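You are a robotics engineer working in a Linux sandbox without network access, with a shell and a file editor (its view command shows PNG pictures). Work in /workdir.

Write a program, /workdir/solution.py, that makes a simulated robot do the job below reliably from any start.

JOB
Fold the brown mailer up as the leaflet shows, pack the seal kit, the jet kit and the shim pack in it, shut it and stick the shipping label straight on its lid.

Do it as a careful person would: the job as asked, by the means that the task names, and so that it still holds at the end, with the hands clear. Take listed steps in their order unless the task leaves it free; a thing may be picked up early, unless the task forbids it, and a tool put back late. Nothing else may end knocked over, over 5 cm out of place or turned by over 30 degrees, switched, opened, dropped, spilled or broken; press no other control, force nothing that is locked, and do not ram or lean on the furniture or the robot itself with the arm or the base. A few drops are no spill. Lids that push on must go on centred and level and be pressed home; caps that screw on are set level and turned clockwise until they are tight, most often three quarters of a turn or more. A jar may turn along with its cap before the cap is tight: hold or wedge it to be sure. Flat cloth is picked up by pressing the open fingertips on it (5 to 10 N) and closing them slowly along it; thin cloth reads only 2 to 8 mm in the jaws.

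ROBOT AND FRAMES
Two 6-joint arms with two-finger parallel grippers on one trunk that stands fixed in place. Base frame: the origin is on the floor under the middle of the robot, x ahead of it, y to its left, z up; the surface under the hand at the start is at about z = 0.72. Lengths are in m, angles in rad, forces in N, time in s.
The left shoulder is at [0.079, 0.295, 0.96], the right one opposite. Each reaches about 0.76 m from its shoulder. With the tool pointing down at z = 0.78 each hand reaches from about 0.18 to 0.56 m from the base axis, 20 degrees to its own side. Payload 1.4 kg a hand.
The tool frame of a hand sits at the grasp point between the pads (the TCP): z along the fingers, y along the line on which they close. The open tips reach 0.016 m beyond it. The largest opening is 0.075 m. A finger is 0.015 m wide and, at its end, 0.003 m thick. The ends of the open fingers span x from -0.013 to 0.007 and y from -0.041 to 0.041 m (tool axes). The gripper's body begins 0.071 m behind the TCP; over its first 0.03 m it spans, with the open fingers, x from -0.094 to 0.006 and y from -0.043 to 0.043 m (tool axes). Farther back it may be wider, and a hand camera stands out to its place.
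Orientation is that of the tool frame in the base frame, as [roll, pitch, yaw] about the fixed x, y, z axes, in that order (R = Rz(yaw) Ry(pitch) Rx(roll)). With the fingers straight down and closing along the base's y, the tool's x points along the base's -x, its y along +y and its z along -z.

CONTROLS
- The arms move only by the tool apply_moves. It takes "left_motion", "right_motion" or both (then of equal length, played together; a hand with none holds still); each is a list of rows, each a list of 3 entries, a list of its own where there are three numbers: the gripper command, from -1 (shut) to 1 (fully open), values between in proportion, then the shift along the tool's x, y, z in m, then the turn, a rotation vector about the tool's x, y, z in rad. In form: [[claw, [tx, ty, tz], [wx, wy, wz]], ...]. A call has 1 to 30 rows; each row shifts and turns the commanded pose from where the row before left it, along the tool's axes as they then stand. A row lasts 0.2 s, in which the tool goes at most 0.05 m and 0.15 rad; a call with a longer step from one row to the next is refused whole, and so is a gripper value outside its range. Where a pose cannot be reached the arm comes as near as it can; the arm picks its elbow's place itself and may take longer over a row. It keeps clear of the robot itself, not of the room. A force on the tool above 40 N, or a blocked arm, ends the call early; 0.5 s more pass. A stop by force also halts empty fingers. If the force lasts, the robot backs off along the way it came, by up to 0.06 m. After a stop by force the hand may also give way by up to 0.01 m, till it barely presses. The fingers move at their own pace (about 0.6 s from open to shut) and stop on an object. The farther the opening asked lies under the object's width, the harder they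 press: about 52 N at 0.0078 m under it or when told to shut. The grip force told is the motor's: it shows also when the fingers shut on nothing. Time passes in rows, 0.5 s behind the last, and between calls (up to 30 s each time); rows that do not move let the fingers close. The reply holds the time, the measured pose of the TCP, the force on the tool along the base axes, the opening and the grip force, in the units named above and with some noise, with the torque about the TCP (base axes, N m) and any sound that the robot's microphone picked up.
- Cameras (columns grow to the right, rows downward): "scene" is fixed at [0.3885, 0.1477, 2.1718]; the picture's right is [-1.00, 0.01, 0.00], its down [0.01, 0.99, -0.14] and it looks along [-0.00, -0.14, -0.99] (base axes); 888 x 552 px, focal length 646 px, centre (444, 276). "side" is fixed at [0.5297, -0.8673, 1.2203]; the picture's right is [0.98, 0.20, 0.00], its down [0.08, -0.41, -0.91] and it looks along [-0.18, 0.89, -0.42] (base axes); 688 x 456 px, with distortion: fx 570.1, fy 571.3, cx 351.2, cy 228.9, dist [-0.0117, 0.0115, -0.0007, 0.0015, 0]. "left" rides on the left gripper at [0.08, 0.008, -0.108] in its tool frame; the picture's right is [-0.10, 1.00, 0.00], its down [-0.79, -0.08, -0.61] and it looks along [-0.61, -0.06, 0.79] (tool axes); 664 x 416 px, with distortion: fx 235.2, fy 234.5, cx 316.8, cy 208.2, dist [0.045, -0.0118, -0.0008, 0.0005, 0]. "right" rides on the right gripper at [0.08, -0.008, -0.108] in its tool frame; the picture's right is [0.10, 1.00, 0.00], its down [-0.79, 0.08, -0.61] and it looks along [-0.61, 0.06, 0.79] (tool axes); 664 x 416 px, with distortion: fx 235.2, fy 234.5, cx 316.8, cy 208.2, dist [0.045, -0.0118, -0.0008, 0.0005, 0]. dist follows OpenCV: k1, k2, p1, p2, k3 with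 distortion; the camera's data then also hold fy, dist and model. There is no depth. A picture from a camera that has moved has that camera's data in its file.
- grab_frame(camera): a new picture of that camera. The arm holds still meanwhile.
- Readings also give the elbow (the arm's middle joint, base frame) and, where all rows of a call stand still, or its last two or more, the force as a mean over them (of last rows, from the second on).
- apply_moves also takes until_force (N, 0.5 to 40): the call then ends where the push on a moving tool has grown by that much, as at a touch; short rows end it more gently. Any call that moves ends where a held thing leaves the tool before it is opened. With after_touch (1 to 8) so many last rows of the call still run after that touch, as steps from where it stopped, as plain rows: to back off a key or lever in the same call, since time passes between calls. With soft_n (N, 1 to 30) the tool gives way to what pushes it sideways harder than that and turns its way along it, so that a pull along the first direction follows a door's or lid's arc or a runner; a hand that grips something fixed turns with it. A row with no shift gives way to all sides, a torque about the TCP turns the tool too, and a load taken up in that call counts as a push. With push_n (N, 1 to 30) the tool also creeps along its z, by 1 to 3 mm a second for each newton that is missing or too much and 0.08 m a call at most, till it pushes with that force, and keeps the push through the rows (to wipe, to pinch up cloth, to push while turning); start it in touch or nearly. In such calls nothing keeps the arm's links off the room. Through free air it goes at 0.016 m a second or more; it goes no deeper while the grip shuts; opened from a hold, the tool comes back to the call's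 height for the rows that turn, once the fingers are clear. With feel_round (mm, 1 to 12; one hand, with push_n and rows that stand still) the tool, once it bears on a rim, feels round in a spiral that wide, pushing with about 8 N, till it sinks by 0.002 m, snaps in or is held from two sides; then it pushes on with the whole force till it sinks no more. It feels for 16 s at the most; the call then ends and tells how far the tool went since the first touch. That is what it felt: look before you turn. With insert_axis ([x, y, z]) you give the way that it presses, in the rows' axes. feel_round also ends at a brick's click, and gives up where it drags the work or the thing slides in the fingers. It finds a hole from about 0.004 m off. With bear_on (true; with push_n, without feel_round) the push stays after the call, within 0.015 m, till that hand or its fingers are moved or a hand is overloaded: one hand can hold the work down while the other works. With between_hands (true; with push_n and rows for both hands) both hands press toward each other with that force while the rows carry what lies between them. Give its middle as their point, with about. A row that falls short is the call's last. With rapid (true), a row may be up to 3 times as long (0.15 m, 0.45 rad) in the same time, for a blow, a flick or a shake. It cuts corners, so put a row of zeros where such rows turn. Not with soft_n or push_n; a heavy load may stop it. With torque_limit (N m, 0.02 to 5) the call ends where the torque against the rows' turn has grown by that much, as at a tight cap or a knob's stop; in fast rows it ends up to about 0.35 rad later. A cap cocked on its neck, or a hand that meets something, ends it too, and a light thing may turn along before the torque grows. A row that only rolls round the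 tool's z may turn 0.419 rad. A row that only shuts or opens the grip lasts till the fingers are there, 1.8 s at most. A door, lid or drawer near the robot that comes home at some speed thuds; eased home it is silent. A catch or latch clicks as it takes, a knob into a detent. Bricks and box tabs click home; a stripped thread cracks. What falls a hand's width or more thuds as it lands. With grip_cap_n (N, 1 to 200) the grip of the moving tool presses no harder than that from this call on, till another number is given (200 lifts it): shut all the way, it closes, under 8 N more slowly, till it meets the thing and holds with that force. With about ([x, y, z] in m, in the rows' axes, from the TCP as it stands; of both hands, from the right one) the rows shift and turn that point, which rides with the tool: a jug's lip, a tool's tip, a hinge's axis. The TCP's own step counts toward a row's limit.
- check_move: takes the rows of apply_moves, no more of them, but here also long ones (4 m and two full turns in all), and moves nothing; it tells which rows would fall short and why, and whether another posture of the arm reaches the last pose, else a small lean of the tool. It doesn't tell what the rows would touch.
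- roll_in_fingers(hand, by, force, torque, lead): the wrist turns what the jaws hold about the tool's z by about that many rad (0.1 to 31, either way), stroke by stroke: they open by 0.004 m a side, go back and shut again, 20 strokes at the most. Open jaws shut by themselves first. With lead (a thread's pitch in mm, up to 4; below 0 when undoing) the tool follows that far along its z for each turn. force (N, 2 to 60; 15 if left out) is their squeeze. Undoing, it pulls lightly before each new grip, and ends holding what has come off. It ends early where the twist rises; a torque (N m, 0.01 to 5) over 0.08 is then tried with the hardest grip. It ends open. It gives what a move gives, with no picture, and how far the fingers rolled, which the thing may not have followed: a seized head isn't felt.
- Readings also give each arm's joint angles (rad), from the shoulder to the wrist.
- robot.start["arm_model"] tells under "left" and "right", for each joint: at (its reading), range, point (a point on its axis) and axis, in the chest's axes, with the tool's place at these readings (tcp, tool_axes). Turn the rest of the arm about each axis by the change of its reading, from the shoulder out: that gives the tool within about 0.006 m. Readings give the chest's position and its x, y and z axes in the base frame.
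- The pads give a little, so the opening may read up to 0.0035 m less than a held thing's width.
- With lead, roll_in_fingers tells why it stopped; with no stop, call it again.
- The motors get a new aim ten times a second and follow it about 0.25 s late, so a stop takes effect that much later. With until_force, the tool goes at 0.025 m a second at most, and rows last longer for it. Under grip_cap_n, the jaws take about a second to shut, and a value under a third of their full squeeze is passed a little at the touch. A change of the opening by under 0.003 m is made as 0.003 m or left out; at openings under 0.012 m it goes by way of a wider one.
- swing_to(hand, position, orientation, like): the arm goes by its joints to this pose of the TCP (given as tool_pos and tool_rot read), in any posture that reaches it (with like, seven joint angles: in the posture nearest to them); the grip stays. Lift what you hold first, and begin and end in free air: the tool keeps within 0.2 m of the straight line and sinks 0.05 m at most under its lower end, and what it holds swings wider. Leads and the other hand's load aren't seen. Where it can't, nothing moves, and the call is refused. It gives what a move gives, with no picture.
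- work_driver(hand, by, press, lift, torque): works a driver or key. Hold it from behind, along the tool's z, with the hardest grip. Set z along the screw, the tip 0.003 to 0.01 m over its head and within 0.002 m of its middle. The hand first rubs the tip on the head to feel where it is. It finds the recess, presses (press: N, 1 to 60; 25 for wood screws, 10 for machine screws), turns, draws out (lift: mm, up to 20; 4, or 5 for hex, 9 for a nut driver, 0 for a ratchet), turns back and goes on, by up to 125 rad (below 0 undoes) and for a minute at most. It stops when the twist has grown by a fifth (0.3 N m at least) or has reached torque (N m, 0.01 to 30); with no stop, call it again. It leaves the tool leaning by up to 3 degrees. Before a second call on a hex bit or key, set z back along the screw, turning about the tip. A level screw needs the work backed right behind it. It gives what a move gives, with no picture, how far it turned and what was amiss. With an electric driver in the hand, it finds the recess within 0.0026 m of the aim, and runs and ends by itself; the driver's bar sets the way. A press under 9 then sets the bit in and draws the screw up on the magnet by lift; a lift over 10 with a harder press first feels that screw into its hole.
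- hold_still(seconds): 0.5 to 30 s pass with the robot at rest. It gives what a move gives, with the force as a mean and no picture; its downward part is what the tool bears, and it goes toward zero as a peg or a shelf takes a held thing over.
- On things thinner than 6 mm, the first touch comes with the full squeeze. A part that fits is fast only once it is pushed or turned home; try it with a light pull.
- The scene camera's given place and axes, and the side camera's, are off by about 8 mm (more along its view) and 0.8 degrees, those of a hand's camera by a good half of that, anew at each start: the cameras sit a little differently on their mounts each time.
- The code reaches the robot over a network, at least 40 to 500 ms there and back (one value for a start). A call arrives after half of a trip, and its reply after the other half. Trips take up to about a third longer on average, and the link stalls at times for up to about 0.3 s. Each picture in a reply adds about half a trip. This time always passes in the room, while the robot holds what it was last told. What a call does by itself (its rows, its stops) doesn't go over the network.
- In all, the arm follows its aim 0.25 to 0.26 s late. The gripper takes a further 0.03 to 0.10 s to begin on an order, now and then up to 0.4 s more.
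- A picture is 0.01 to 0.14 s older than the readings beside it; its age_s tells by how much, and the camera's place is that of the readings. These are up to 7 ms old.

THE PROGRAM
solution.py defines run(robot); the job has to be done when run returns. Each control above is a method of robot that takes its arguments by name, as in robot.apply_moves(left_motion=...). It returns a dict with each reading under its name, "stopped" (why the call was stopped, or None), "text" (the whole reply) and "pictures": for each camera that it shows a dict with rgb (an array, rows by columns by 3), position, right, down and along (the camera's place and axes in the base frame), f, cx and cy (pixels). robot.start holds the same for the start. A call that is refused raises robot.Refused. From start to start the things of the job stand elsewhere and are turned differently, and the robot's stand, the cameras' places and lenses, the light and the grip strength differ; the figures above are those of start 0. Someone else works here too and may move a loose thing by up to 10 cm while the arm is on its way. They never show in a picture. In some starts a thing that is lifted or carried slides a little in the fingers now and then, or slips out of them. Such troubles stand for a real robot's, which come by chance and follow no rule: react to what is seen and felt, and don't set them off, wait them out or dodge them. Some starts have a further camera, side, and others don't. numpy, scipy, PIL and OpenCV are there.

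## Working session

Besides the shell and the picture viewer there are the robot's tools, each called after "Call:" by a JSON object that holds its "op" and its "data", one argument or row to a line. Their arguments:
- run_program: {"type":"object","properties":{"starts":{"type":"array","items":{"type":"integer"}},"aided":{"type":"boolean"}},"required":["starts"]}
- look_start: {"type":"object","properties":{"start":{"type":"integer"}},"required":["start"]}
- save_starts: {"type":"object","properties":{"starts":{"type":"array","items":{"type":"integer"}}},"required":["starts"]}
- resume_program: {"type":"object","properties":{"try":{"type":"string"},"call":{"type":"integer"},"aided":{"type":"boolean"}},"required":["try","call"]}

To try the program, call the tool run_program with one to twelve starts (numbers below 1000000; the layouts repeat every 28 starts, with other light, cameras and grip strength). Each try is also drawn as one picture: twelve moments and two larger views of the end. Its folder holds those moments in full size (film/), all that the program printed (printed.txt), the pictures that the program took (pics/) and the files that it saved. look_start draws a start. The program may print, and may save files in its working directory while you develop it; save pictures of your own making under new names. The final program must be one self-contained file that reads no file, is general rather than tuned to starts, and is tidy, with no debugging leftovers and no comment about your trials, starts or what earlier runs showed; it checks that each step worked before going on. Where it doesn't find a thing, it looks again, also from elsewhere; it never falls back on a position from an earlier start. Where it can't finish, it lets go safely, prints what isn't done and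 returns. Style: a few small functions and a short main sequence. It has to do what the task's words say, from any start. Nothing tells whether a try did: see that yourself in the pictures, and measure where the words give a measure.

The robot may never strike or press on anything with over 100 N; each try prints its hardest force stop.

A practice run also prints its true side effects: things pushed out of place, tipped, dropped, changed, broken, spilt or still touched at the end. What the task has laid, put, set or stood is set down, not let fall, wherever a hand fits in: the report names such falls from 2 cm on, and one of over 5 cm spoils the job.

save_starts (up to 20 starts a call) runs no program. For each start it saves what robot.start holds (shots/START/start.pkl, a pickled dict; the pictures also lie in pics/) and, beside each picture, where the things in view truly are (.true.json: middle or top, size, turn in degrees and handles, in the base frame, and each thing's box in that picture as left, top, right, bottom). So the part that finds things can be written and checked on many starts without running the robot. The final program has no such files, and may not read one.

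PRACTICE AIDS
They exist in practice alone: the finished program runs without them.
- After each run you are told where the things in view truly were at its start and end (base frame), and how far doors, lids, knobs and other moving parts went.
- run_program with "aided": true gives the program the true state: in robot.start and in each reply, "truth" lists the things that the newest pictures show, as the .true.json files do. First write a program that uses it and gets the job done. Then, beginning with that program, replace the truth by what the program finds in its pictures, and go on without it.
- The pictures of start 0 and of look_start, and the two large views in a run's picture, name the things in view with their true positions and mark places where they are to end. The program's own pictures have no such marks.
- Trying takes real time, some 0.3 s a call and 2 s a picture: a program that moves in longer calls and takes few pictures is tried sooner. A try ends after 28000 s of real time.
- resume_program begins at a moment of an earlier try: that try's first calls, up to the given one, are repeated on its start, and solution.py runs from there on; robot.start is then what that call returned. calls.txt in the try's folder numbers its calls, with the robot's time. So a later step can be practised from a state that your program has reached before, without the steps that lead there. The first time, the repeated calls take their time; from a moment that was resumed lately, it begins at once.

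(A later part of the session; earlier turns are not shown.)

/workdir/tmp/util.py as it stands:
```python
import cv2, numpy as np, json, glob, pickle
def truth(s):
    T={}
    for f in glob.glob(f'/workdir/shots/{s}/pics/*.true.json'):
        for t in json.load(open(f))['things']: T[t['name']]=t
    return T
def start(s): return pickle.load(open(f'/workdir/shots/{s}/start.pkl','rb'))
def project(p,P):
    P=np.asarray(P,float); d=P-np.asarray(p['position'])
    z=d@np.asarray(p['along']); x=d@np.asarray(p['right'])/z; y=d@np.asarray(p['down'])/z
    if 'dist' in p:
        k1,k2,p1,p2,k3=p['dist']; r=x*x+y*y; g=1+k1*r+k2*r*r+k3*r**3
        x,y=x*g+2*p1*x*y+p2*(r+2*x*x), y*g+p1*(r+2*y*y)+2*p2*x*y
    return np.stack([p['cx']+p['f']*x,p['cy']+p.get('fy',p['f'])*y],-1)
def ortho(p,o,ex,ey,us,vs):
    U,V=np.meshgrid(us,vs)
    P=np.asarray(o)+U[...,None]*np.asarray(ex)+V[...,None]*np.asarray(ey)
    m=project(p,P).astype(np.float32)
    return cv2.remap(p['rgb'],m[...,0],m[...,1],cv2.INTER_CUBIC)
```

```bash
cd /workdir; ls -R runs | head -80; cut -c1-600 runs/003_start14/printed.txt; cat runs/003_start14/calls.txt | cut -c1-200
```

```text
runs:
003_start14

runs/003_start14:
calls.txt
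film
film.png
pics
printed.txt
solution.py

runs/003_start14/film:
00_0s.png
01_0s.png
02_5s.png
03_5s.png
04_5s.png
05_10s.png
06_10s.png
07_16s.png
08_16s.png
09_16s.png
10_19s.png
11_19s.png

runs/003_start14/pics:
000_left.json
000_left.png
000_right.json
000_right.png
000_scene.json
000_scene.png
000_side.json
000_side.png
003_right.json
003_right.png
005_right.json
005_right.png
008_right.json
008_right.png
010_right.json
010_right.png
012_right.json
012_right.png
015_right.json
015_right.png
017_right.json
017_right.png
019_right.json
019_right.png
023_side.json
023_side.png
['Refused', 'start']
right [ 0.4  -0.16  0.97] [-0.0021  0.0004 -0.0001] [-0.    -0.004  0.   ] [-5.5, -1.9, -2.8] None [] 1.1
time_s: 1.1
left_tool_pos: [0.2759, 0.445, 0.9899]
left_tool_rot: [3.129, -0.007, -3.141]
left_force: [0.2, 0.6, 0.1]
left_moment: [0.0, -0.02, 0.04]
left_grip_width: 0.075
left_gripper_force: 0.0
left_joint angles: [-0.501, 0.096, 0.0, 1.686, 1.358, 1.585, -0.501]
left_elbow: [0.1, 0.322, 1.2229]
right_tool_pos: [0.3979, -0.1596, 0.9699]
right_tool_rot: [3.142, 0.004, 3.142]
right_force: [-5.5, -1.9, -2.8]
right_moment: [0.03, 0.0, -0.03]
right_grip_width: 0.075
right_gripper_force: 0.0
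right_joint angles: [0.353, 0.536, 0.0, 1.182, 1.421, 1.571, 0.353]
right_elbow: [0.2048, -0.246, 1.1869]
right joints allow a turn about the tool's z of: [1.745, -2.443]
chest position: [0.0001, 0.0002, 0.96]
chest axes: [[1.0, 0.0, 0.0], [0.0, 1.0, 0.0], [0.0, 0.0, 1.0]]
dict_keys(['stopped', 'text', 'time_s', 'left_tool_pos', 'left_tool_rot', 'left_force', 'left_moment', 'left_grip_width', 'left_gripper_force', 'left_joint angles', 'left_elbow', 'right_tool_pos', 'right_tool_rot', 'right_force', 'right_moment', 'right_grip_width', 'right_gripper_force', 'right_joint angles', 'right_elbow', "right joints allow a turn about the tool's z of", 'chest position', 'chest axes', 'truth', 'pictures'])
[{'name': 'brown mailer', 'centre': [0.429, -0.155, 0.721], 'size': [0.206, 0.123, 0.003], 'yaw': -93.0, 'tilt': 0, 'foot_top_z': [0.72, 0.723]}, {'name': 'seal kit', 'centre': [0.581, 0.268, 0.74], 'size': [0.09, 0.052, 0.016], 'yaw': -161.0, 'tilt': 0, 'foot_top_z': [0.732, 0.748]}, {'name': 'brown mailer inside', 'top': [0.433, -0.156, 0.723], 'size': [0.162, 0.096], 'yaw': -93.0}, {'name': 'jet kit', 'centre': [0.633, 0.117, 0.74], 'size': [0.085, 0.05, 0.016], 'yaw': -161.0, 'tilt': 0, 'foot_top_z': [0.732, 0.748]}, {'name': 'shim pack', 'centre': [0.607, 0.192, 0.74], 'size': [0.075, 0.0
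right [ 0.55 -0.16  0.97] [-0.0939  0.0026 -0.0011] [ 0.016  0.034 -0.   ] [-10.6, -3.2, -4.2] None [] 2.3
right [ 0.64 -0.16  0.93] [-0.1742  0.0031  0.0326] [ 0.015  0.025 -0.003] [-4.5, -0.4, -1.7] None [] 3.8
right [ 0.7  -0.28  0.95] [-0.2242  0.1123  0.0141] [ 0.02   0.002 -0.003] [2.1, 0.8, 1.0] None [] 5.1
right [ 0.67 -0.28  0.87] [-0.2409  0.1077  0.0127] [ 0.004  0.06  -0.001] [5.8, 1.5, 0.3] None [] 6.8
right [ 0.7  -0.16  0.95] [-0.2398  0.0753 -0.0121] [0.027 0.021 0.001] [-7.4, -5.5, -5.0] None [] 8.6
right [ 0.67 -0.16  0.87] [-0.2518  0.0715 -0.0101] [ 0.009  0.062 -0.001] [4.7, 1.8, 0.4] None [] 10.4
right [ 0.7  -0.04  0.95] [-0.2527  0.0281 -0.0386] [ 0.045 -0.001  0.004] [-1.9, -1.3, -2.0] None [] 12.2
right [ 0.67 -0.04  0.87] [-0.2643  0.0233 -0.0395] [0.016 0.048 0.002] [6.5, 5.4, 0.1] None [] 13.9
right [ 0.55 -0.16  0.97] [-0.2612  0.0235 -0.0353] [ 0.011  0.048 -0.001] [2.7, 2.4, 1.0] None [] 16.1
right [ 0.35 -0.3   0.85] [-0.1778  0.0827  0.0215] [-0.002  0.003 -0.004] [0.6, 1.7, 0.9] None [] 17.9
dict_keys(['stopped', 'text', 'taken', 'truth', 'pictures'])
{'stopped': None, 'text': 'right hand would fall short: row 2 (row 2: joint 4 at its end (1 is at the shoulder); short by 0.337 m and 0.0 rad; no clear posture reaches the last pose from here)', 'right hand would fall short': 'row 2 (row 2: joint 4 at its end (1 is at the shoulder); short by 0.337 m and 0.0 rad; no clear posture reaches the last pose from here)', 'truth': [{'name': 'brown mailer', 'centre': [0.429, -0.155, 0.721], 'size': [0.206, 0.123, 0.003], 'yaw': -93.0, 'tilt': 0, 'foot_top_z': [0.72, 0.723]}, {'name': 'seal kit', 'centre': [0.581, 0.268, 0.74], 'size': [0.09, 0.052, 0.01
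1 1.1 s apply_moves
2 2.3 s apply_moves
3 2.7 s grab_frame
4 3.8 s apply_moves
5 4.0 s grab_frame
6 5.1 s apply_moves
7 5.4 s grab_frame
8 6.8 s apply_moves
9 7.1 s grab_frame
10 8.6 s apply_moves
11 8.9 s grab_frame
12 10.4 s apply_moves
13 10.7 s grab_frame
14 12.2 s apply_moves
15 12.4 s grab_frame
16 13.9 s apply_moves
17 14.2 s grab_frame
18 16.1 s apply_moves
19 17.9 s apply_moves
20 18.2 s grab_frame
21 18.6 s check_move
```

View /workdir/runs/003_start14/film.png

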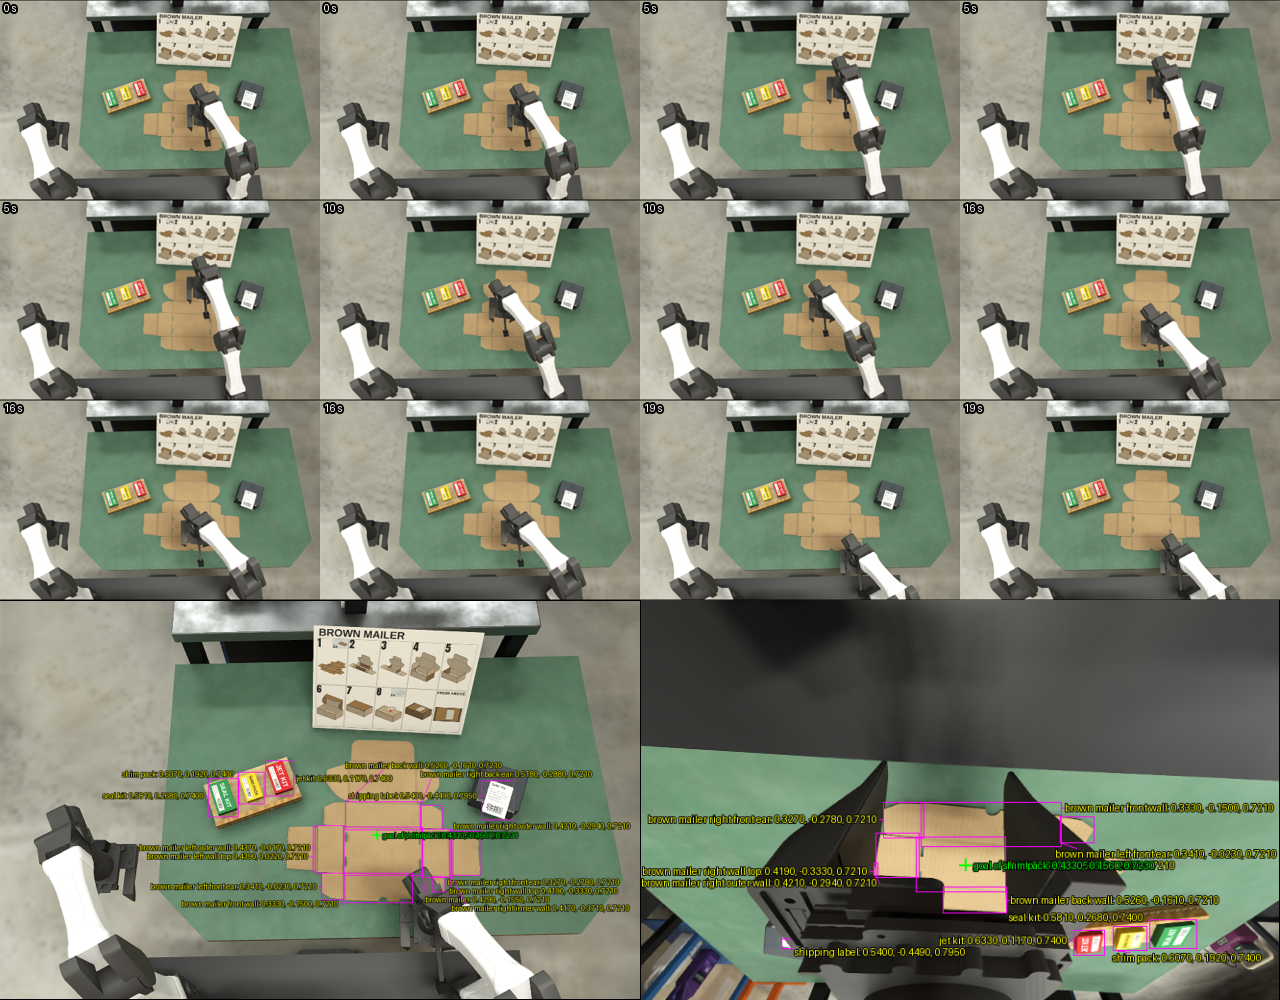

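```bash
cd /workdir; pip list 2>/dev/null; cat > tmp/kin.py <<'E'
import numpy as np
from scipy.spatial.transform import Rotation as Rot
def rotv(v):
    v=np.asarray(v,float); a=np.linalg.norm(v)
    if a<1e-12: return np.eye(3)
    k=v/a; K=np.array([[0,-k[2],k[1]],[k[2],0,-k[0]],[-k[1],k[0],0]])
    return np.eye(3)+np.sin(a)*K+(1-np.cos(a))*K@K
def logr(R): return Rot.from_matrix(R).as_rotvec()
class Arm:
    def __init__(s,start,h):
        m=start['arm_model'][h]; k=[0,1,3,4,5,6]
        c=np.array(start['chest position'])
        s.at=np.array(m['at'])[k]; s.rng=np.array(m['range'])[k]; s.pt=np.array(m['point'])[k]+c; s.ax=np.array(m['axis'])[k]
        s.ax/=np.linalg.norm(s.ax,axis=1)[:,None]
        s.tcp=np.array(m['tcp'])+c; s.R=np.array(m['tool_axes']).T
    def fk(s,q,full=False):
        R=np.eye(3); t=np.zeros(3); P=[];A=[]
        for i in range(6):
            P.append(R@s.pt[i]+t); A.append(R@s.ax[i])
            Ri=rotv(s.ax[i]*(q[i]-s.at[i])); t=t+R@(s.pt[i]-Ri@s.pt[i]); R=R@Ri
        p=R@s.tcp+t
        return (p,R@s.R,np.array(P),np.array(A)) if full else (p,R@s.R)
    def jac(s,q):
        p,R,P,A=s.fk(q,True); return np.vstack([np.cross(A,p-P).T,A.T])
    def ik(s,p,R,q=None,n=60):
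        q=s.at.copy() if q is None else np.array(q)
        for _ in range(n):
            p0,R0,P,A=s.fk(q,True); e=np.r_[p-p0,0.3*logr(R@R0.T)]
            if np.linalg.norm(e)<1e-5: break
            J=np.vstack([np.cross(A,p0-P).T,0.3*A.T])
            d=J.T@np.linalg.solve(J@J.T+1e-4*np.eye(6),e); d*=min(1,0.4/np.abs(d).max())
            q=np.clip(q+d,s.rng[:,0],s.rng[:,1])
        return q,np.linalg.norm(e)
E
cat > tmp/a.py <<'E'
import sys; sys.path.insert(0,'tmp')
from util import *; from kin import *
np.set_printoptions(linewidth=200,suppress=True,precision=4)
for s in (0,14):
  d=start(s)
  for h in('left','right'):
    a=Arm(d,h); p,R,P,A=a.fk([0,0,np.pi/2,0,np.pi/2,0],True); print(h,p,'\n',R,'\n',np.hstack([P,A]))
DOWN=np.diag([-1.,1,-1])
a=Arm(d,'right')
for z in (0.74,0.8,0.87):
  for tilt in (-30,-15,0,15,30,45,60,75,90):
    ok=[x for x in np.arange(0.1,0.85,.01) if a.ik(np.array([x,-.3,z]),rotv([0,-np.radians(tilt),0])@DOWN)[1]<1e-3]
    print(z,tilt,(round(min(ok)-.06,2),round(max(ok)-.06,2)) if ok else None)
E
python3 tmp/a.py
```

```text
left [0.5655 0.3    1.24  ] 
 [[ 0.0001  0.0001  1.    ]
 [ 0.0001  1.     -0.0001]
 [-1.      0.0001  0.0001]] 
 [[ 0.0601  0.3     0.9191  0.      0.     -1.    ]
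 [ 0.0801  0.3     0.96    0.0001  1.      0.    ]
 [ 0.0801  0.3     1.224   0.0001  1.     -0.    ]
 [ 0.3251  0.3     1.2841  0.0001  1.     -0.    ]
 [ 0.3992  0.3     1.3235 -0.      0.      1.    ]
 [ 0.4344  0.3     1.284  -1.      0.0001 -0.0001]]
right [ 0.5654 -0.3     1.24  ] 
 [[ 0.0001 -0.      1.    ]
 [ 0.0001  1.      0.0001]
 [-1.      0.0001  0.    ]] 
 [[ 0.0601 -0.3     0.9191  0.      0.      1.    ]
 [ 0.0801 -0.2999  0.96   -0.      1.      0.    ]
 [ 0.0802 -0.3     1.224  -0.      1.      0.    ]
 [ 0.3251 -0.3     1.284  -0.      1.      0.    ]
 [ 0.3991 -0.3     1.3235  0.0001  0.     -1.    ]
 [ 0.4344 -0.3     1.284   1.      0.0001  0.    ]]
left [0.5654 0.3001 1.24  ] 
 [[ 0.0001 -0.      1.    ]
 [-0.      1.      0.    ]
 [-1.     -0.0001 -0.    ]] 
 [[ 0.0601  0.3002  0.9191  0.      0.     -1.    ]
 [ 0.0801  0.3002  0.96    0.0001  1.      0.    ]
 [ 0.0801  0.3001  1.224   0.0001  1.     -0.    ]
 [ 0.3251  0.3001  1.284   0.0001  1.      0.    ]
 [ 0.3991  0.3002  1.3235  0.     -0.      1.    ]
 [ 0.4344  0.3002  1.284  -1.     -0.      0.    ]]
right [ 0.5654 -0.2998  1.24  ] 
 [[ 0.     -0.0001  1.    ]
 [-0.      1.      0.0001]
 [-1.     -0.      0.    ]] 
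 [[ 0.0601 -0.2998  0.9191  0.      0.      1.    ]
 [ 0.0801 -0.2997  0.96    0.0001  1.      0.    ]
 [ 0.0801 -0.2998  1.224   0.0001  1.      0.    ]
 [ 0.3251 -0.2998  1.284   0.0001  1.     -0.    ]
 [ 0.399  -0.2998  1.3235  0.     -0.     -1.    ]
 [ 0.4344 -0.2998  1.284   1.      0.0001  0.    ]]
0.74 -30 (np.float64(0.04), np.float64(0.36))
0.74 -15 (np.float64(0.04), np.float64(0.43))
0.74 0 (np.float64(0.06), np.float64(0.49))
0.74 15 (np.float64(0.13), np.float64(0.55))
0.74 30 (np.float64(0.19), np.float64(0.61))
0.74 45 (np.float64(0.25), np.float64(0.67))
0.74 60 (np.float64(0.34), np.float64(0.71))
0.74 75 (np.float64(0.47), np.float64(0.74))
0.74 90 (np.float64(0.59), np.float64(0.74))
0.8 -30 (np.float64(0.04), np.float64(0.34))
0.8 -15 (np.float64(0.04), np.float64(0.42))
0.8 0 (np.float64(0.04), np.float64(0.48))
0.8 15 (np.float64(0.06), np.float64(0.55))
0.8 30 (np.float64(0.15), np.float64(0.61))
0.8 45 (np.float64(0.24), np.float64(0.67))
0.8 60 (np.float64(0.3), np.float64(0.72))
0.8 75 (np.float64(0.42), np.float64(0.75))
0.8 90 (np.float64(0.56), np.float64(0.76))
0.87 -30 (np.float64(0.04), np.float64(0.29))
0.87 -15 (np.float64(0.04), np.float64(0.38))
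0.87 0 (np.float64(0.04), np.float64(0.46))
0.87 15 (np.float64(0.04), np.float64(0.53))
0.87 30 (np.float64(0.06), np.float64(0.6))
0.87 45 (np.float64(0.13), np.float64(0.66))
0.87 60 (np.float64(0.26), np.float64(0.71))
0.87 75 (np.float64(0.33), np.float64(0.75))
0.87 90 (np.float64(0.51), np.float64(0.77))
```

```bash
cd /workdir; mkdir -p dev; cat > dev/base0.py <<'E'
import numpy as np, cv2, pickle
from scipy.spatial.transform import Rotation as Rot
np.set_printoptions(linewidth=200,suppress=True,precision=4)
def pose(r,h): return np.array(r[h+'_tool_pos']), Rot.from_euler('xyz',r[h+'_tool_rot']).as_matrix()
def rows(p,R,p1,R1,g,step=0.04,ast=0.13):
    w=Rot.from_matrix(R.T@R1).as_rotvec()
    n=int(max(1,np.ceil(np.linalg.norm(p1-p)/step),np.ceil(np.linalg.norm(w)/ast)))
    out=[]
    for i in range(n):
        Ri=R@Rot.from_rotvec(w*i/n).as_matrix()
        out.append([g,(Ri.T@(p1-p)/n).tolist(),(w/n).tolist()])
    return out
DOWN=np.diag([-1.,1,-1])
def pit(a,y=0,roll=0): return Rot.from_euler('z',y,degrees=True).as_matrix()@Rot.from_euler('y',-a,degrees=True).as_matrix()@DOWN@Rot.from_euler('z',roll,degrees=True).as_matrix()
class B:
    def __init__(s,robot):
        s.robot=robot; s.r=robot.start; s.cmd={h:pose(s.r,h) for h in('left','right')}
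    def go(s,h,p,R,g=1,**k):
        p=np.array(p,float)
        s.r=r=s.robot.apply_moves(**{h+'_motion':rows(*s.cmd[h],p,R,g)},**k)
        s.cmd[h]=(p,R)
        q,Q=pose(r,h)
        print(h,p,np.round(q-p,4),np.round(Rot.from_matrix(Q@R.T).as_rotvec(),3),r[h+'_force'],r['stopped'],r['time_s'])
    def pic(s,c): return s.robot.grab_frame(camera=c)
E
cat dev/base0.py > solution.py; cat >> solution.py <<'E'
def run(robot):
    b=B(robot); go=b.go
    go('right',[.55,-.16,.97],pit(45))
    b.pic('right')
    go('right',[.66,-.16,.95],pit(45)); b.pic('right')
    for y in (-.28,-.16,-.04):
        go('right',[.73,y,.97],pit(65)); b.pic('right')
        go('right',[.70,y,.88],pit(65)); b.pic('right')
    go('right',[.55,-.16,.97],pit(45))
    go('right',[.35,-.3,.87],pit(0))
    go('right',[.30,-.45,.87],pit(0)); b.pic('side')
    go('right',[.30,-.45,.87],pit(0),-1); go('right',[.30,-.45,.87],pit(0),-1); b.pic('side'); b.pic('right')
    go('right',[.30,-.45,.87],pit(0,-45),1); b.pic('side')
    go('right',[.30,-.45,.87],pit(0,-110),1); b.pic('side')
    go('right',[.30,-.45,.87],pit(0,-110),-1);go('right',[.30,-.45,.87],pit(0,-110),-1); b.pic('side')
    go('right',[.45,-.45,.87],pit(30),1); b.pic('right')
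    go('right',[.45,-.42,.82],pit(45,-20),1); b.pic('right'); b.pic('side')
E
```

```text
(no output)
```

Call:
{"op": "run_program", "data": {
  "starts": [14]
}}

```text
start 14: the program ran to its end; ended at 40 s after 36 calls; force stops 0; side effects: none; picture: runs/004_start14/film.png
truly, at the start (base frame, m): brown mailer middle [0.429, -0.155, 0.721], turned -93.0 degrees; seal kit middle [0.581, 0.268, 0.74], turned -161.0 degrees; brown mailer inside top [0.433, -0.156, 0.723], turned -93.0 degrees; jet kit middle [0.633, 0.117, 0.74], turned -161.0 degrees; shim pack middle [0.607, 0.192, 0.74], turned -161.0 degrees; shipping label middle [0.54, -0.449, 0.795], turned -112.0 degrees; brown mailer front wall middle [0.333, -0.15, 0.721], turned to 0.0 degrees (shut 90.0, open 0.0); brown mailer right front ear middle [0.327, -0.278, 0.721], turned to -0.0 degrees (shut 90.0, open 0.0); brown mailer right outer wall middle [0.421, -0.294, 0.721], turned to 0.0 degrees (shut 90.0, open 0.0); brown mailer left front ear middle [0.341, -0.023, 0.721], turned to -0.0 degrees (shut 90.0, open 0.0); brown mailer back wall middle [0.526, -0.161, 0.721], turned to -0.0 degrees (shut 90.0, open 0.0); brown mailer left outer wall middle [0.437, -0.017, 0.721], turned to 0.0 degrees (shut 90.0, open 0.0); brown mailer right wall top middle [0.419, -0.333, 0.721], turned to 0.0 degrees (shut 90.0, open 0.0); brown mailer right back ear middle [0.518, -0.288, 0.721], turned to 0.0 degrees (shut 90.0, open 0.0); brown mailer left wall top middle [0.439, 0.022, 0.721], turned to 0.0 degrees (shut 90.0, open 0.0); brown mailer right inner wall middle [0.417, -0.371, 0.721], turned to 0.0 degrees (shut 90.0, open 0.0)
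truly, at the end (base frame, m): brown mailer middle [0.429, -0.155, 0.721], turned -93.0 degrees; seal kit middle [0.581, 0.268, 0.74], turned -161.0 degrees; brown mailer inside top [0.433, -0.156, 0.723], turned -93.0 degrees; jet kit middle [0.633, 0.117, 0.74], turned -161.0 degrees; shim pack middle [0.607, 0.192, 0.74], turned -161.0 degrees; shipping label middle [0.54, -0.449, 0.795], turned -112.0 degrees; brown mailer right inner wall middle [0.417, -0.371, 0.721], turned to 0.0 degrees (shut 90.0, open 0.0); brown mailer right wall top middle [0.419, -0.333, 0.721], turned to 0.0 degrees (shut 90.0, open 0.0); label feeder middle [0.575, -0.463, 0.757], turned -112.0 degrees; brown mailer right outer wall middle [0.421, -0.294, 0.721], turned to 0.0 degrees (shut 90.0, open 0.0); brown mailer right back ear middle [0.518, -0.288, 0.721], turned to 0.0 degrees (shut 90.0, open 0.0); brown mailer right front ear middle [0.327, -0.278, 0.721], turned to -0.0 degrees (shut 90.0, open 0.0); brown mailer right lid wing middle [0.615, -0.285, 0.721], turned to 0.0 degrees (shut 90.0, open 0.0); brown mailer back wall middle [0.526, -0.161, 0.721], turned to -0.0 degrees (shut 90.0, open 0.0); brown mailer front wall middle [0.333, -0.15, 0.721], turned to 0.0 degrees (shut 90.0, open 0.0); brown mailer lid middle [0.621, -0.166, 0.721], turned to -0.0 degrees (shut 90.0, open 0.0)
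truly, parts that move: brown mailer front wall turns from 90 (shut) to 0 (open) degrees: 0 at the start, 0 to 0 on the way, 0 at the end; brown mailer right front ear turns from 90 (shut) to 0 (open) degrees: -0 at the start, -0 to -0 on the way, -0 at the end; brown mailer right outer wall turns from 90 (shut) to 0 (open) degrees: 0 at the start, 0 to 0 on the way, 0 at the end; brown mailer left front ear turns from 90 (shut) to 0 (open) degrees: -0 at the start, -0 to -0 on the way, -0 at the end; brown mailer back wall turns from 90 (shut) to 0 (open) degrees: -0 at the start, -0 to -0 on the way, -0 at the end; brown mailer left outer wall turns from 90 (shut) to 0 (open) degrees: 0 at the start, 0 to 0 on the way, 0 at the end; brown mailer right wall top turns from 90 (shut) to 0 (open) degrees: 0 at the start, 0 to 0 on the way, 0 at the end; brown mailer right back ear turns from 90 (shut) to 0 (open) degrees: 0 at the start, 0 to 0 on the way, 0 at the end
right [ 0.55 -0.16  0.97] [-0.0006  0.0021  0.0023] [ 0.006 -0.006 -0.   ] [5.5, 2.2, 1.3] None 2.3
right [ 0.66 -0.16  0.95] [-0.0008  0.0006 -0.0026] [ 0.     0.    -0.003] [-9.9, -2.7, -4.1] None 4.1
right [ 0.73 -0.28  0.97] [0.0001 0.0019 0.003 ] [-0.    -0.002  0.001] [8.8, -0.4, 1.5] None 6.0
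right [ 0.7  -0.28  0.88] [ 0.0006 -0.0003 -0.0057] [-0.001  0.006 -0.003] [3.9, 0.9, -0.4] None 7.8
right [ 0.73 -0.16  0.97] [-0.0008  0.0001  0.0012] [-0.002 -0.004  0.002] [-11.9, -2.1, -1.4] None 9.7
right [ 0.7  -0.16  0.88] [ 0.0003  0.0003 -0.0077] [-0.006  0.011  0.003] [7.3, 1.9, -0.3] None 11.4
right [ 0.73 -0.04  0.97] [-0.0044 -0.0181 -0.0017] [ 0.012 -0.032  0.004] [1.5, -0.1, -0.5] None 13.4
right [ 0.7  -0.04  0.88] [-0.0112 -0.0241 -0.0364] [-0.023  0.043  0.003] [10.9, 5.6, -4.1] None 15.1
right [ 0.55 -0.16  0.97] [-0.0042 -0.0182 -0.0158] [-0.001 -0.005  0.   ] [-2.1, -0.7, -1.2] None 17.6
right [ 0.35 -0.3   0.87] [-0.0038 -0.0218 -0.0126] [-0.006 -0.014 -0.002] [2.5, 0.2, -0.1] None 19.7
right [ 0.3  -0.45  0.87] [-0.0073 -0.0223 -0.0143] [-0.013 -0.004 -0.002] [-1.0, 1.3, -1.1] None 21.3
right [ 0.3  -0.45  0.87] [-0.0067 -0.022  -0.0155] [-0.004 -0.002 -0.002] [-1.4, 0.6, -0.7] None 23.1
right [ 0.3  -0.45  0.87] [-0.0066 -0.0221 -0.0155] [-0.004 -0.002 -0.002] [-0.5, 1.0, 0.0] None 24.0
right [ 0.3  -0.45  0.87] [-0.0054 -0.0207 -0.0147] [ 0.    -0.     0.009] [-0.3, 0.9, 1.4] None 26.9
right [ 0.3  -0.45  0.87] [-0.0052 -0.0208 -0.0159] [0.005 0.004 0.005] [3.2, -2.2, -0.6] None 29.8
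right [ 0.3  -0.45  0.87] [-0.006  -0.0199 -0.0155] [0.005 0.004 0.003] [-1.0, 0.4, -0.4] None 31.5
right [ 0.3  -0.45  0.87] [-0.0059 -0.0199 -0.0155] [0.003 0.003 0.003] [0.0, 0.5, -0.5] None 32.5
right [ 0.45 -0.45  0.87] [-0.0077 -0.0202 -0.0147] [-0.001  0.002 -0.   ] [0.9, -0.1, -0.9] None 36.8
right [ 0.45 -0.42  0.82] [-0.0033 -0.0225 -0.0114] [-0.004 -0.011  0.008] [-0.4, -1.8, 3.0] None 38.8
```

```bash
cd /workdir; cat > tmp/tile.py <<'E'
import sys,cv2,numpy as np,os
# tile.py out cols scale files...
out,cols,sc=sys.argv[1],int(sys.argv[2]),float(sys.argv[3])
ims=[]
for f in sys.argv[4:]:
    im=cv2.imread(f); im=cv2.resize(im,None,fx=sc,fy=sc,interpolation=cv2.INTER_CUBIC if sc>1 else cv2.INTER_AREA)
    cv2.putText(im,os.path.basename(f)[:-4],(3,14),0,0.5,(0,255,255),1); ims.append(im)
H=max(i.shape[0] for i in ims); W=max(i.shape[1] for i in ims)
ims=[np.pad(i,((0,H-i.shape[0]),(0,W-i.shape[1]),(0,0))) for i in ims]
while len(ims)%cols: ims.append(ims[0]*0)
cv2.imwrite(out,np.vstack([np.hstack(ims[i:i+cols]) for i in range(0,len(ims),cols)]))
E
ls runs/004*/pics/*.png; python3 tmp/tile.py tmp/a.png 3 1 $(ls runs/004*/pics/*right.png | sed -n 2,7p)
```

```text
runs/004_start14/pics/000_left.png
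runs/004_start14/pics/000_right.png
runs/004_start14/pics/000_scene.png
runs/004_start14/pics/000_side.png
runs/004_start14/pics/002_right.png
runs/004_start14/pics/004_right.png
runs/004_start14/pics/007_right.png
runs/004_start14/pics/009_right.png
runs/004_start14/pics/011_right.png
runs/004_start14/pics/014_right.png
runs/004_start14/pics/016_right.png
runs/004_start14/pics/018_right.png
runs/004_start14/pics/023_side.png
runs/004_start14/pics/027_side.png
runs/004_start14/pics/028_right.png
runs/004_start14/pics/030_side.png
runs/004_start14/pics/033_side.png
runs/004_start14/pics/036_side.png
runs/004_start14/pics/039_right.png
runs/004_start14/pics/041_right.png
runs/004_start14/pics/042_side.png
```

View /workdir/tmp/a.png

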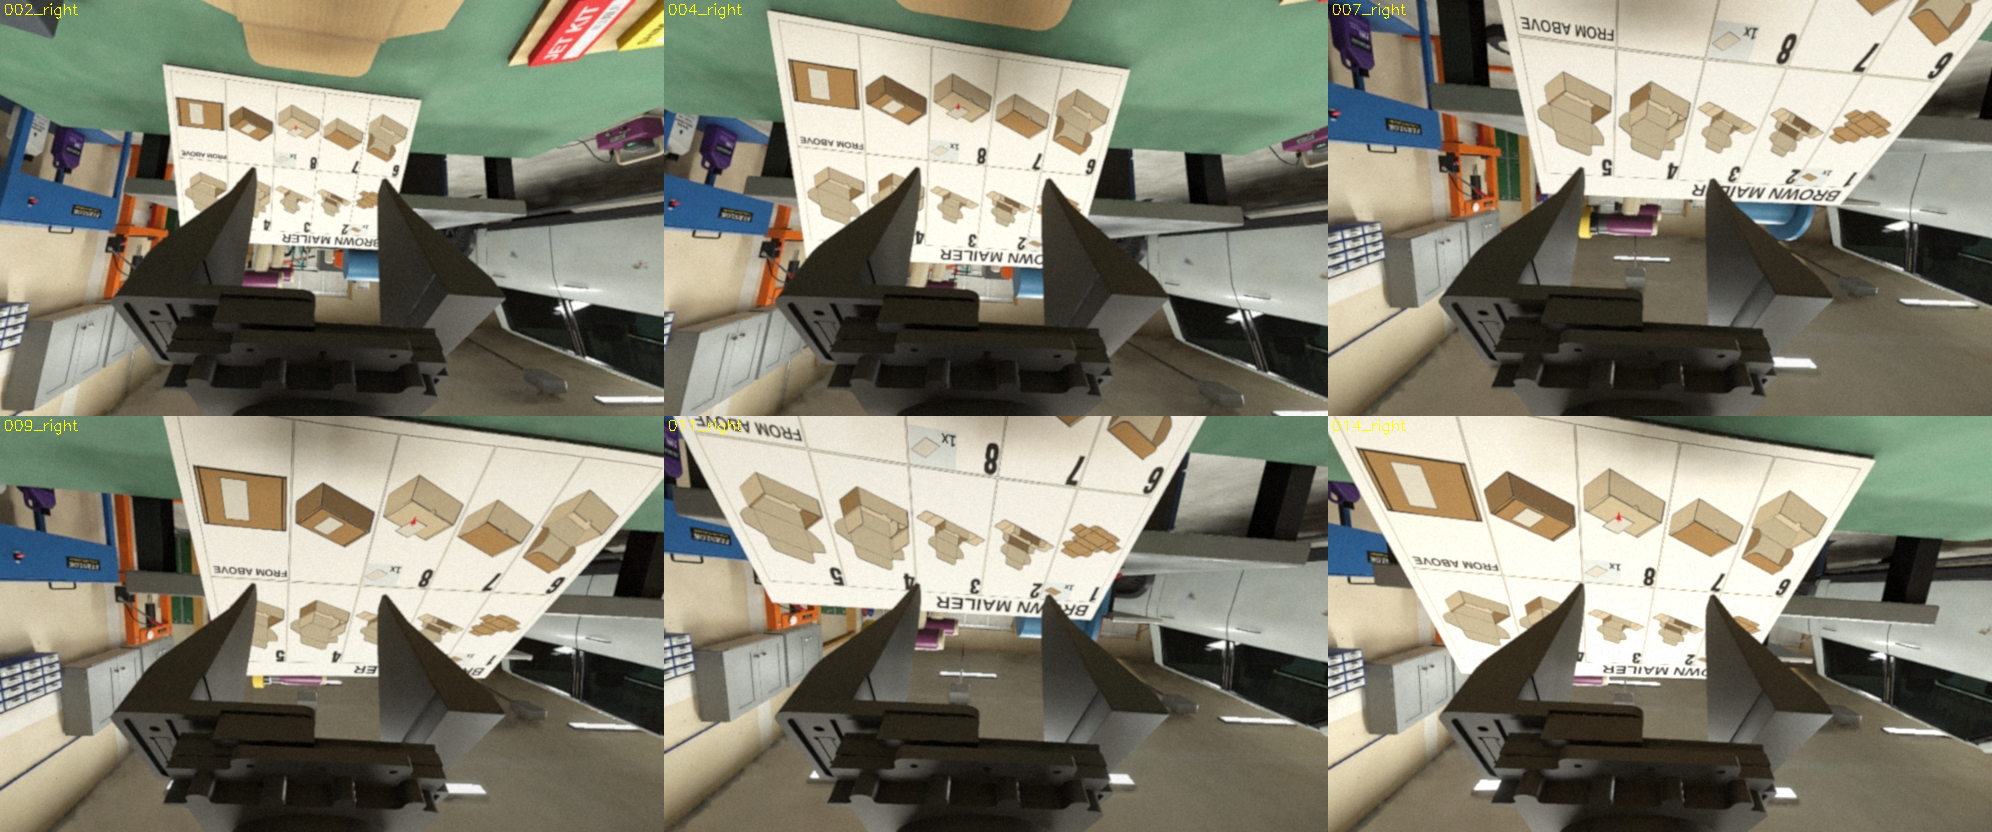

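```bash
cd /workdir; python3 - <<'E'
import cv2,numpy as np
d='runs/004_start14/pics/'
def c(f,x0,y0,x1,y1,s): 
    im=cv2.imread(d+f)[y0:y1,x0:x1][::-1,::-1]; return cv2.resize(im,None,fx=s,fy=s,interpolation=cv2.INTER_LANCZOS4)
a=c('011_right.png',50,20,480,190,4); b=c('009_right.png',190,30,620,180,4); e=c('014_right.png',160,30,520,170,4.777)
W=min(a.shape[1],b.shape[1],e.shape[1])
cv2.imwrite('tmp/a.png',np.vstack([a[:,:W],b[:,:W]]))
E
```

```text
(no output)
```

View /workdir/tmp/a.png

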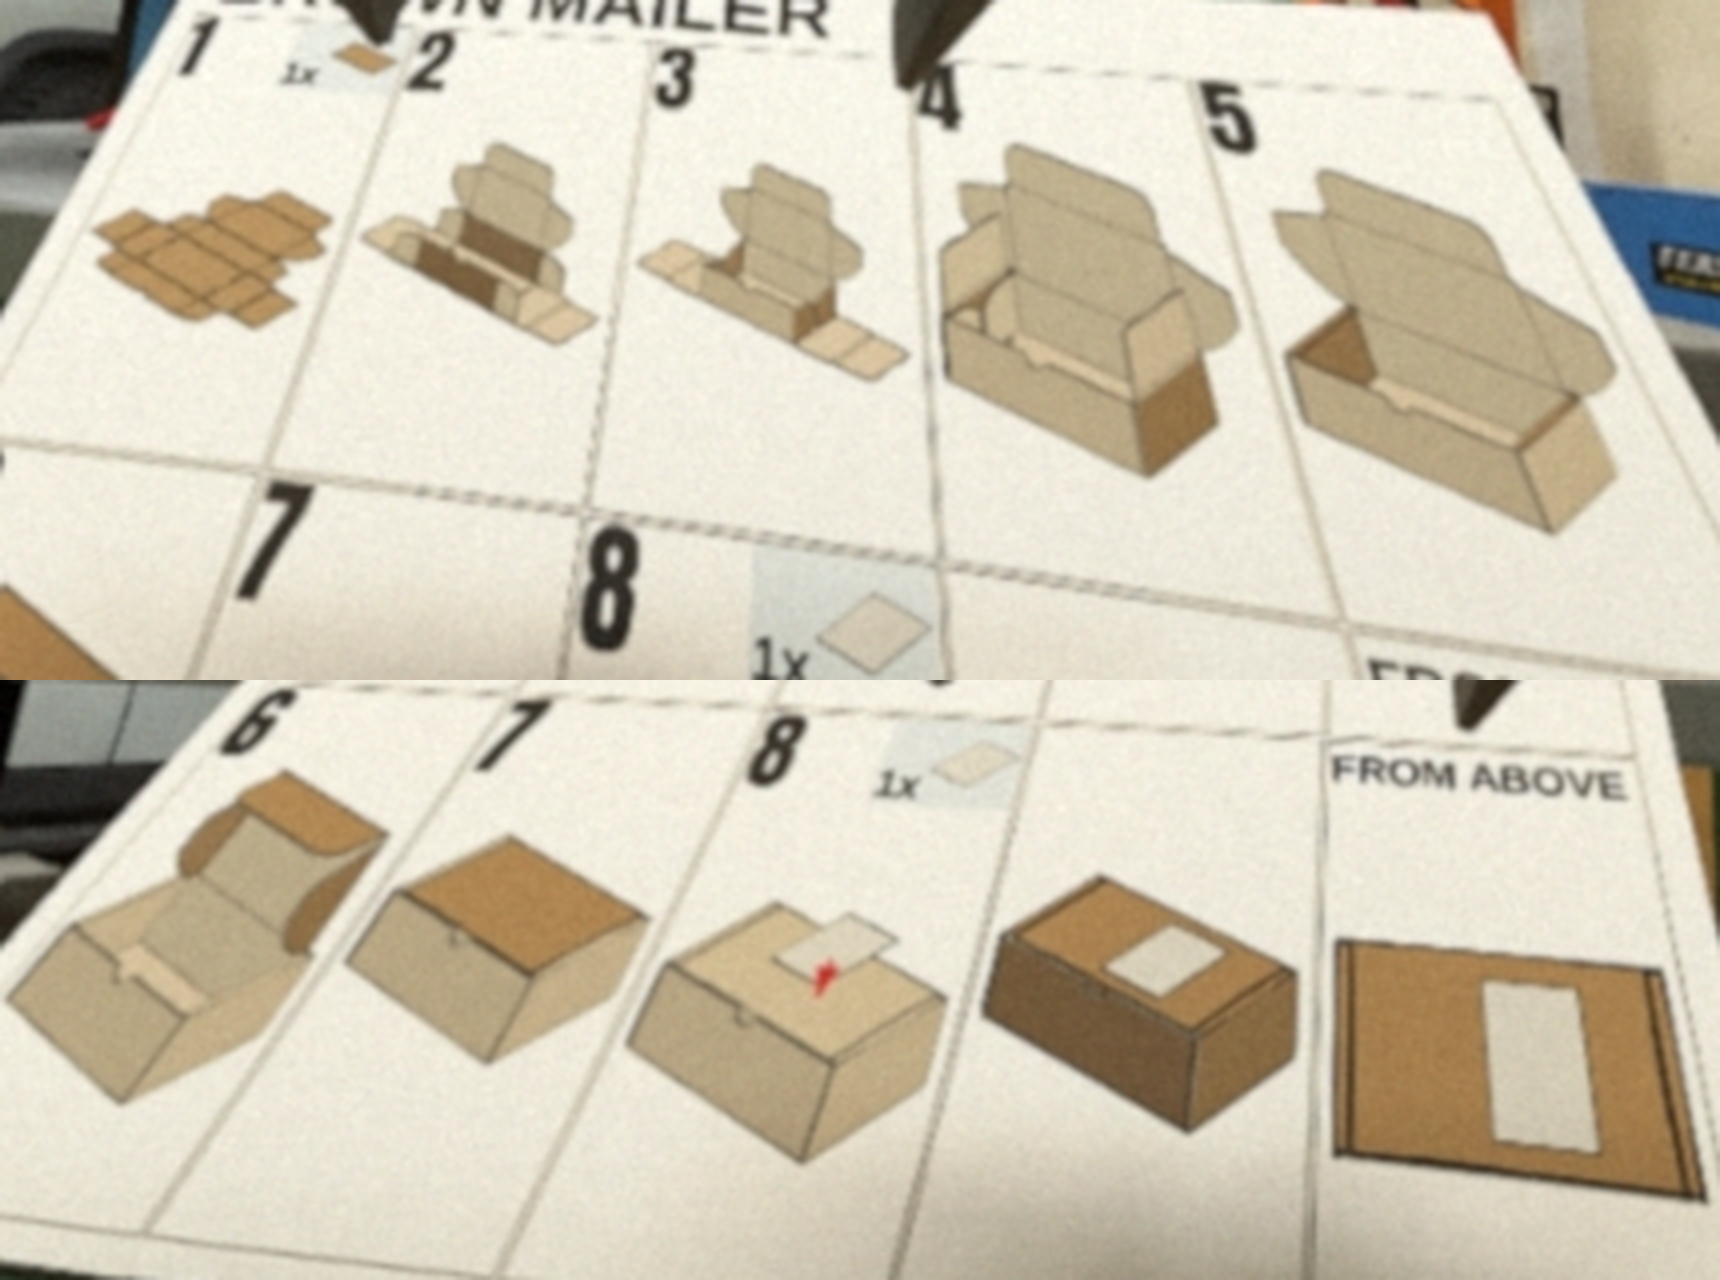

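```bash
cd /workdir; d=runs/004_start14/pics; python3 tmp/tile.py tmp/a.png 3 1 $d/023_side.png $d/027_side.png $d/030_side.png $d/033_side.png $d/036_side.png $d/042_side.png $d/028_right.png $d/039_right.png $d/041_right.png
```

```text
(no output)
```

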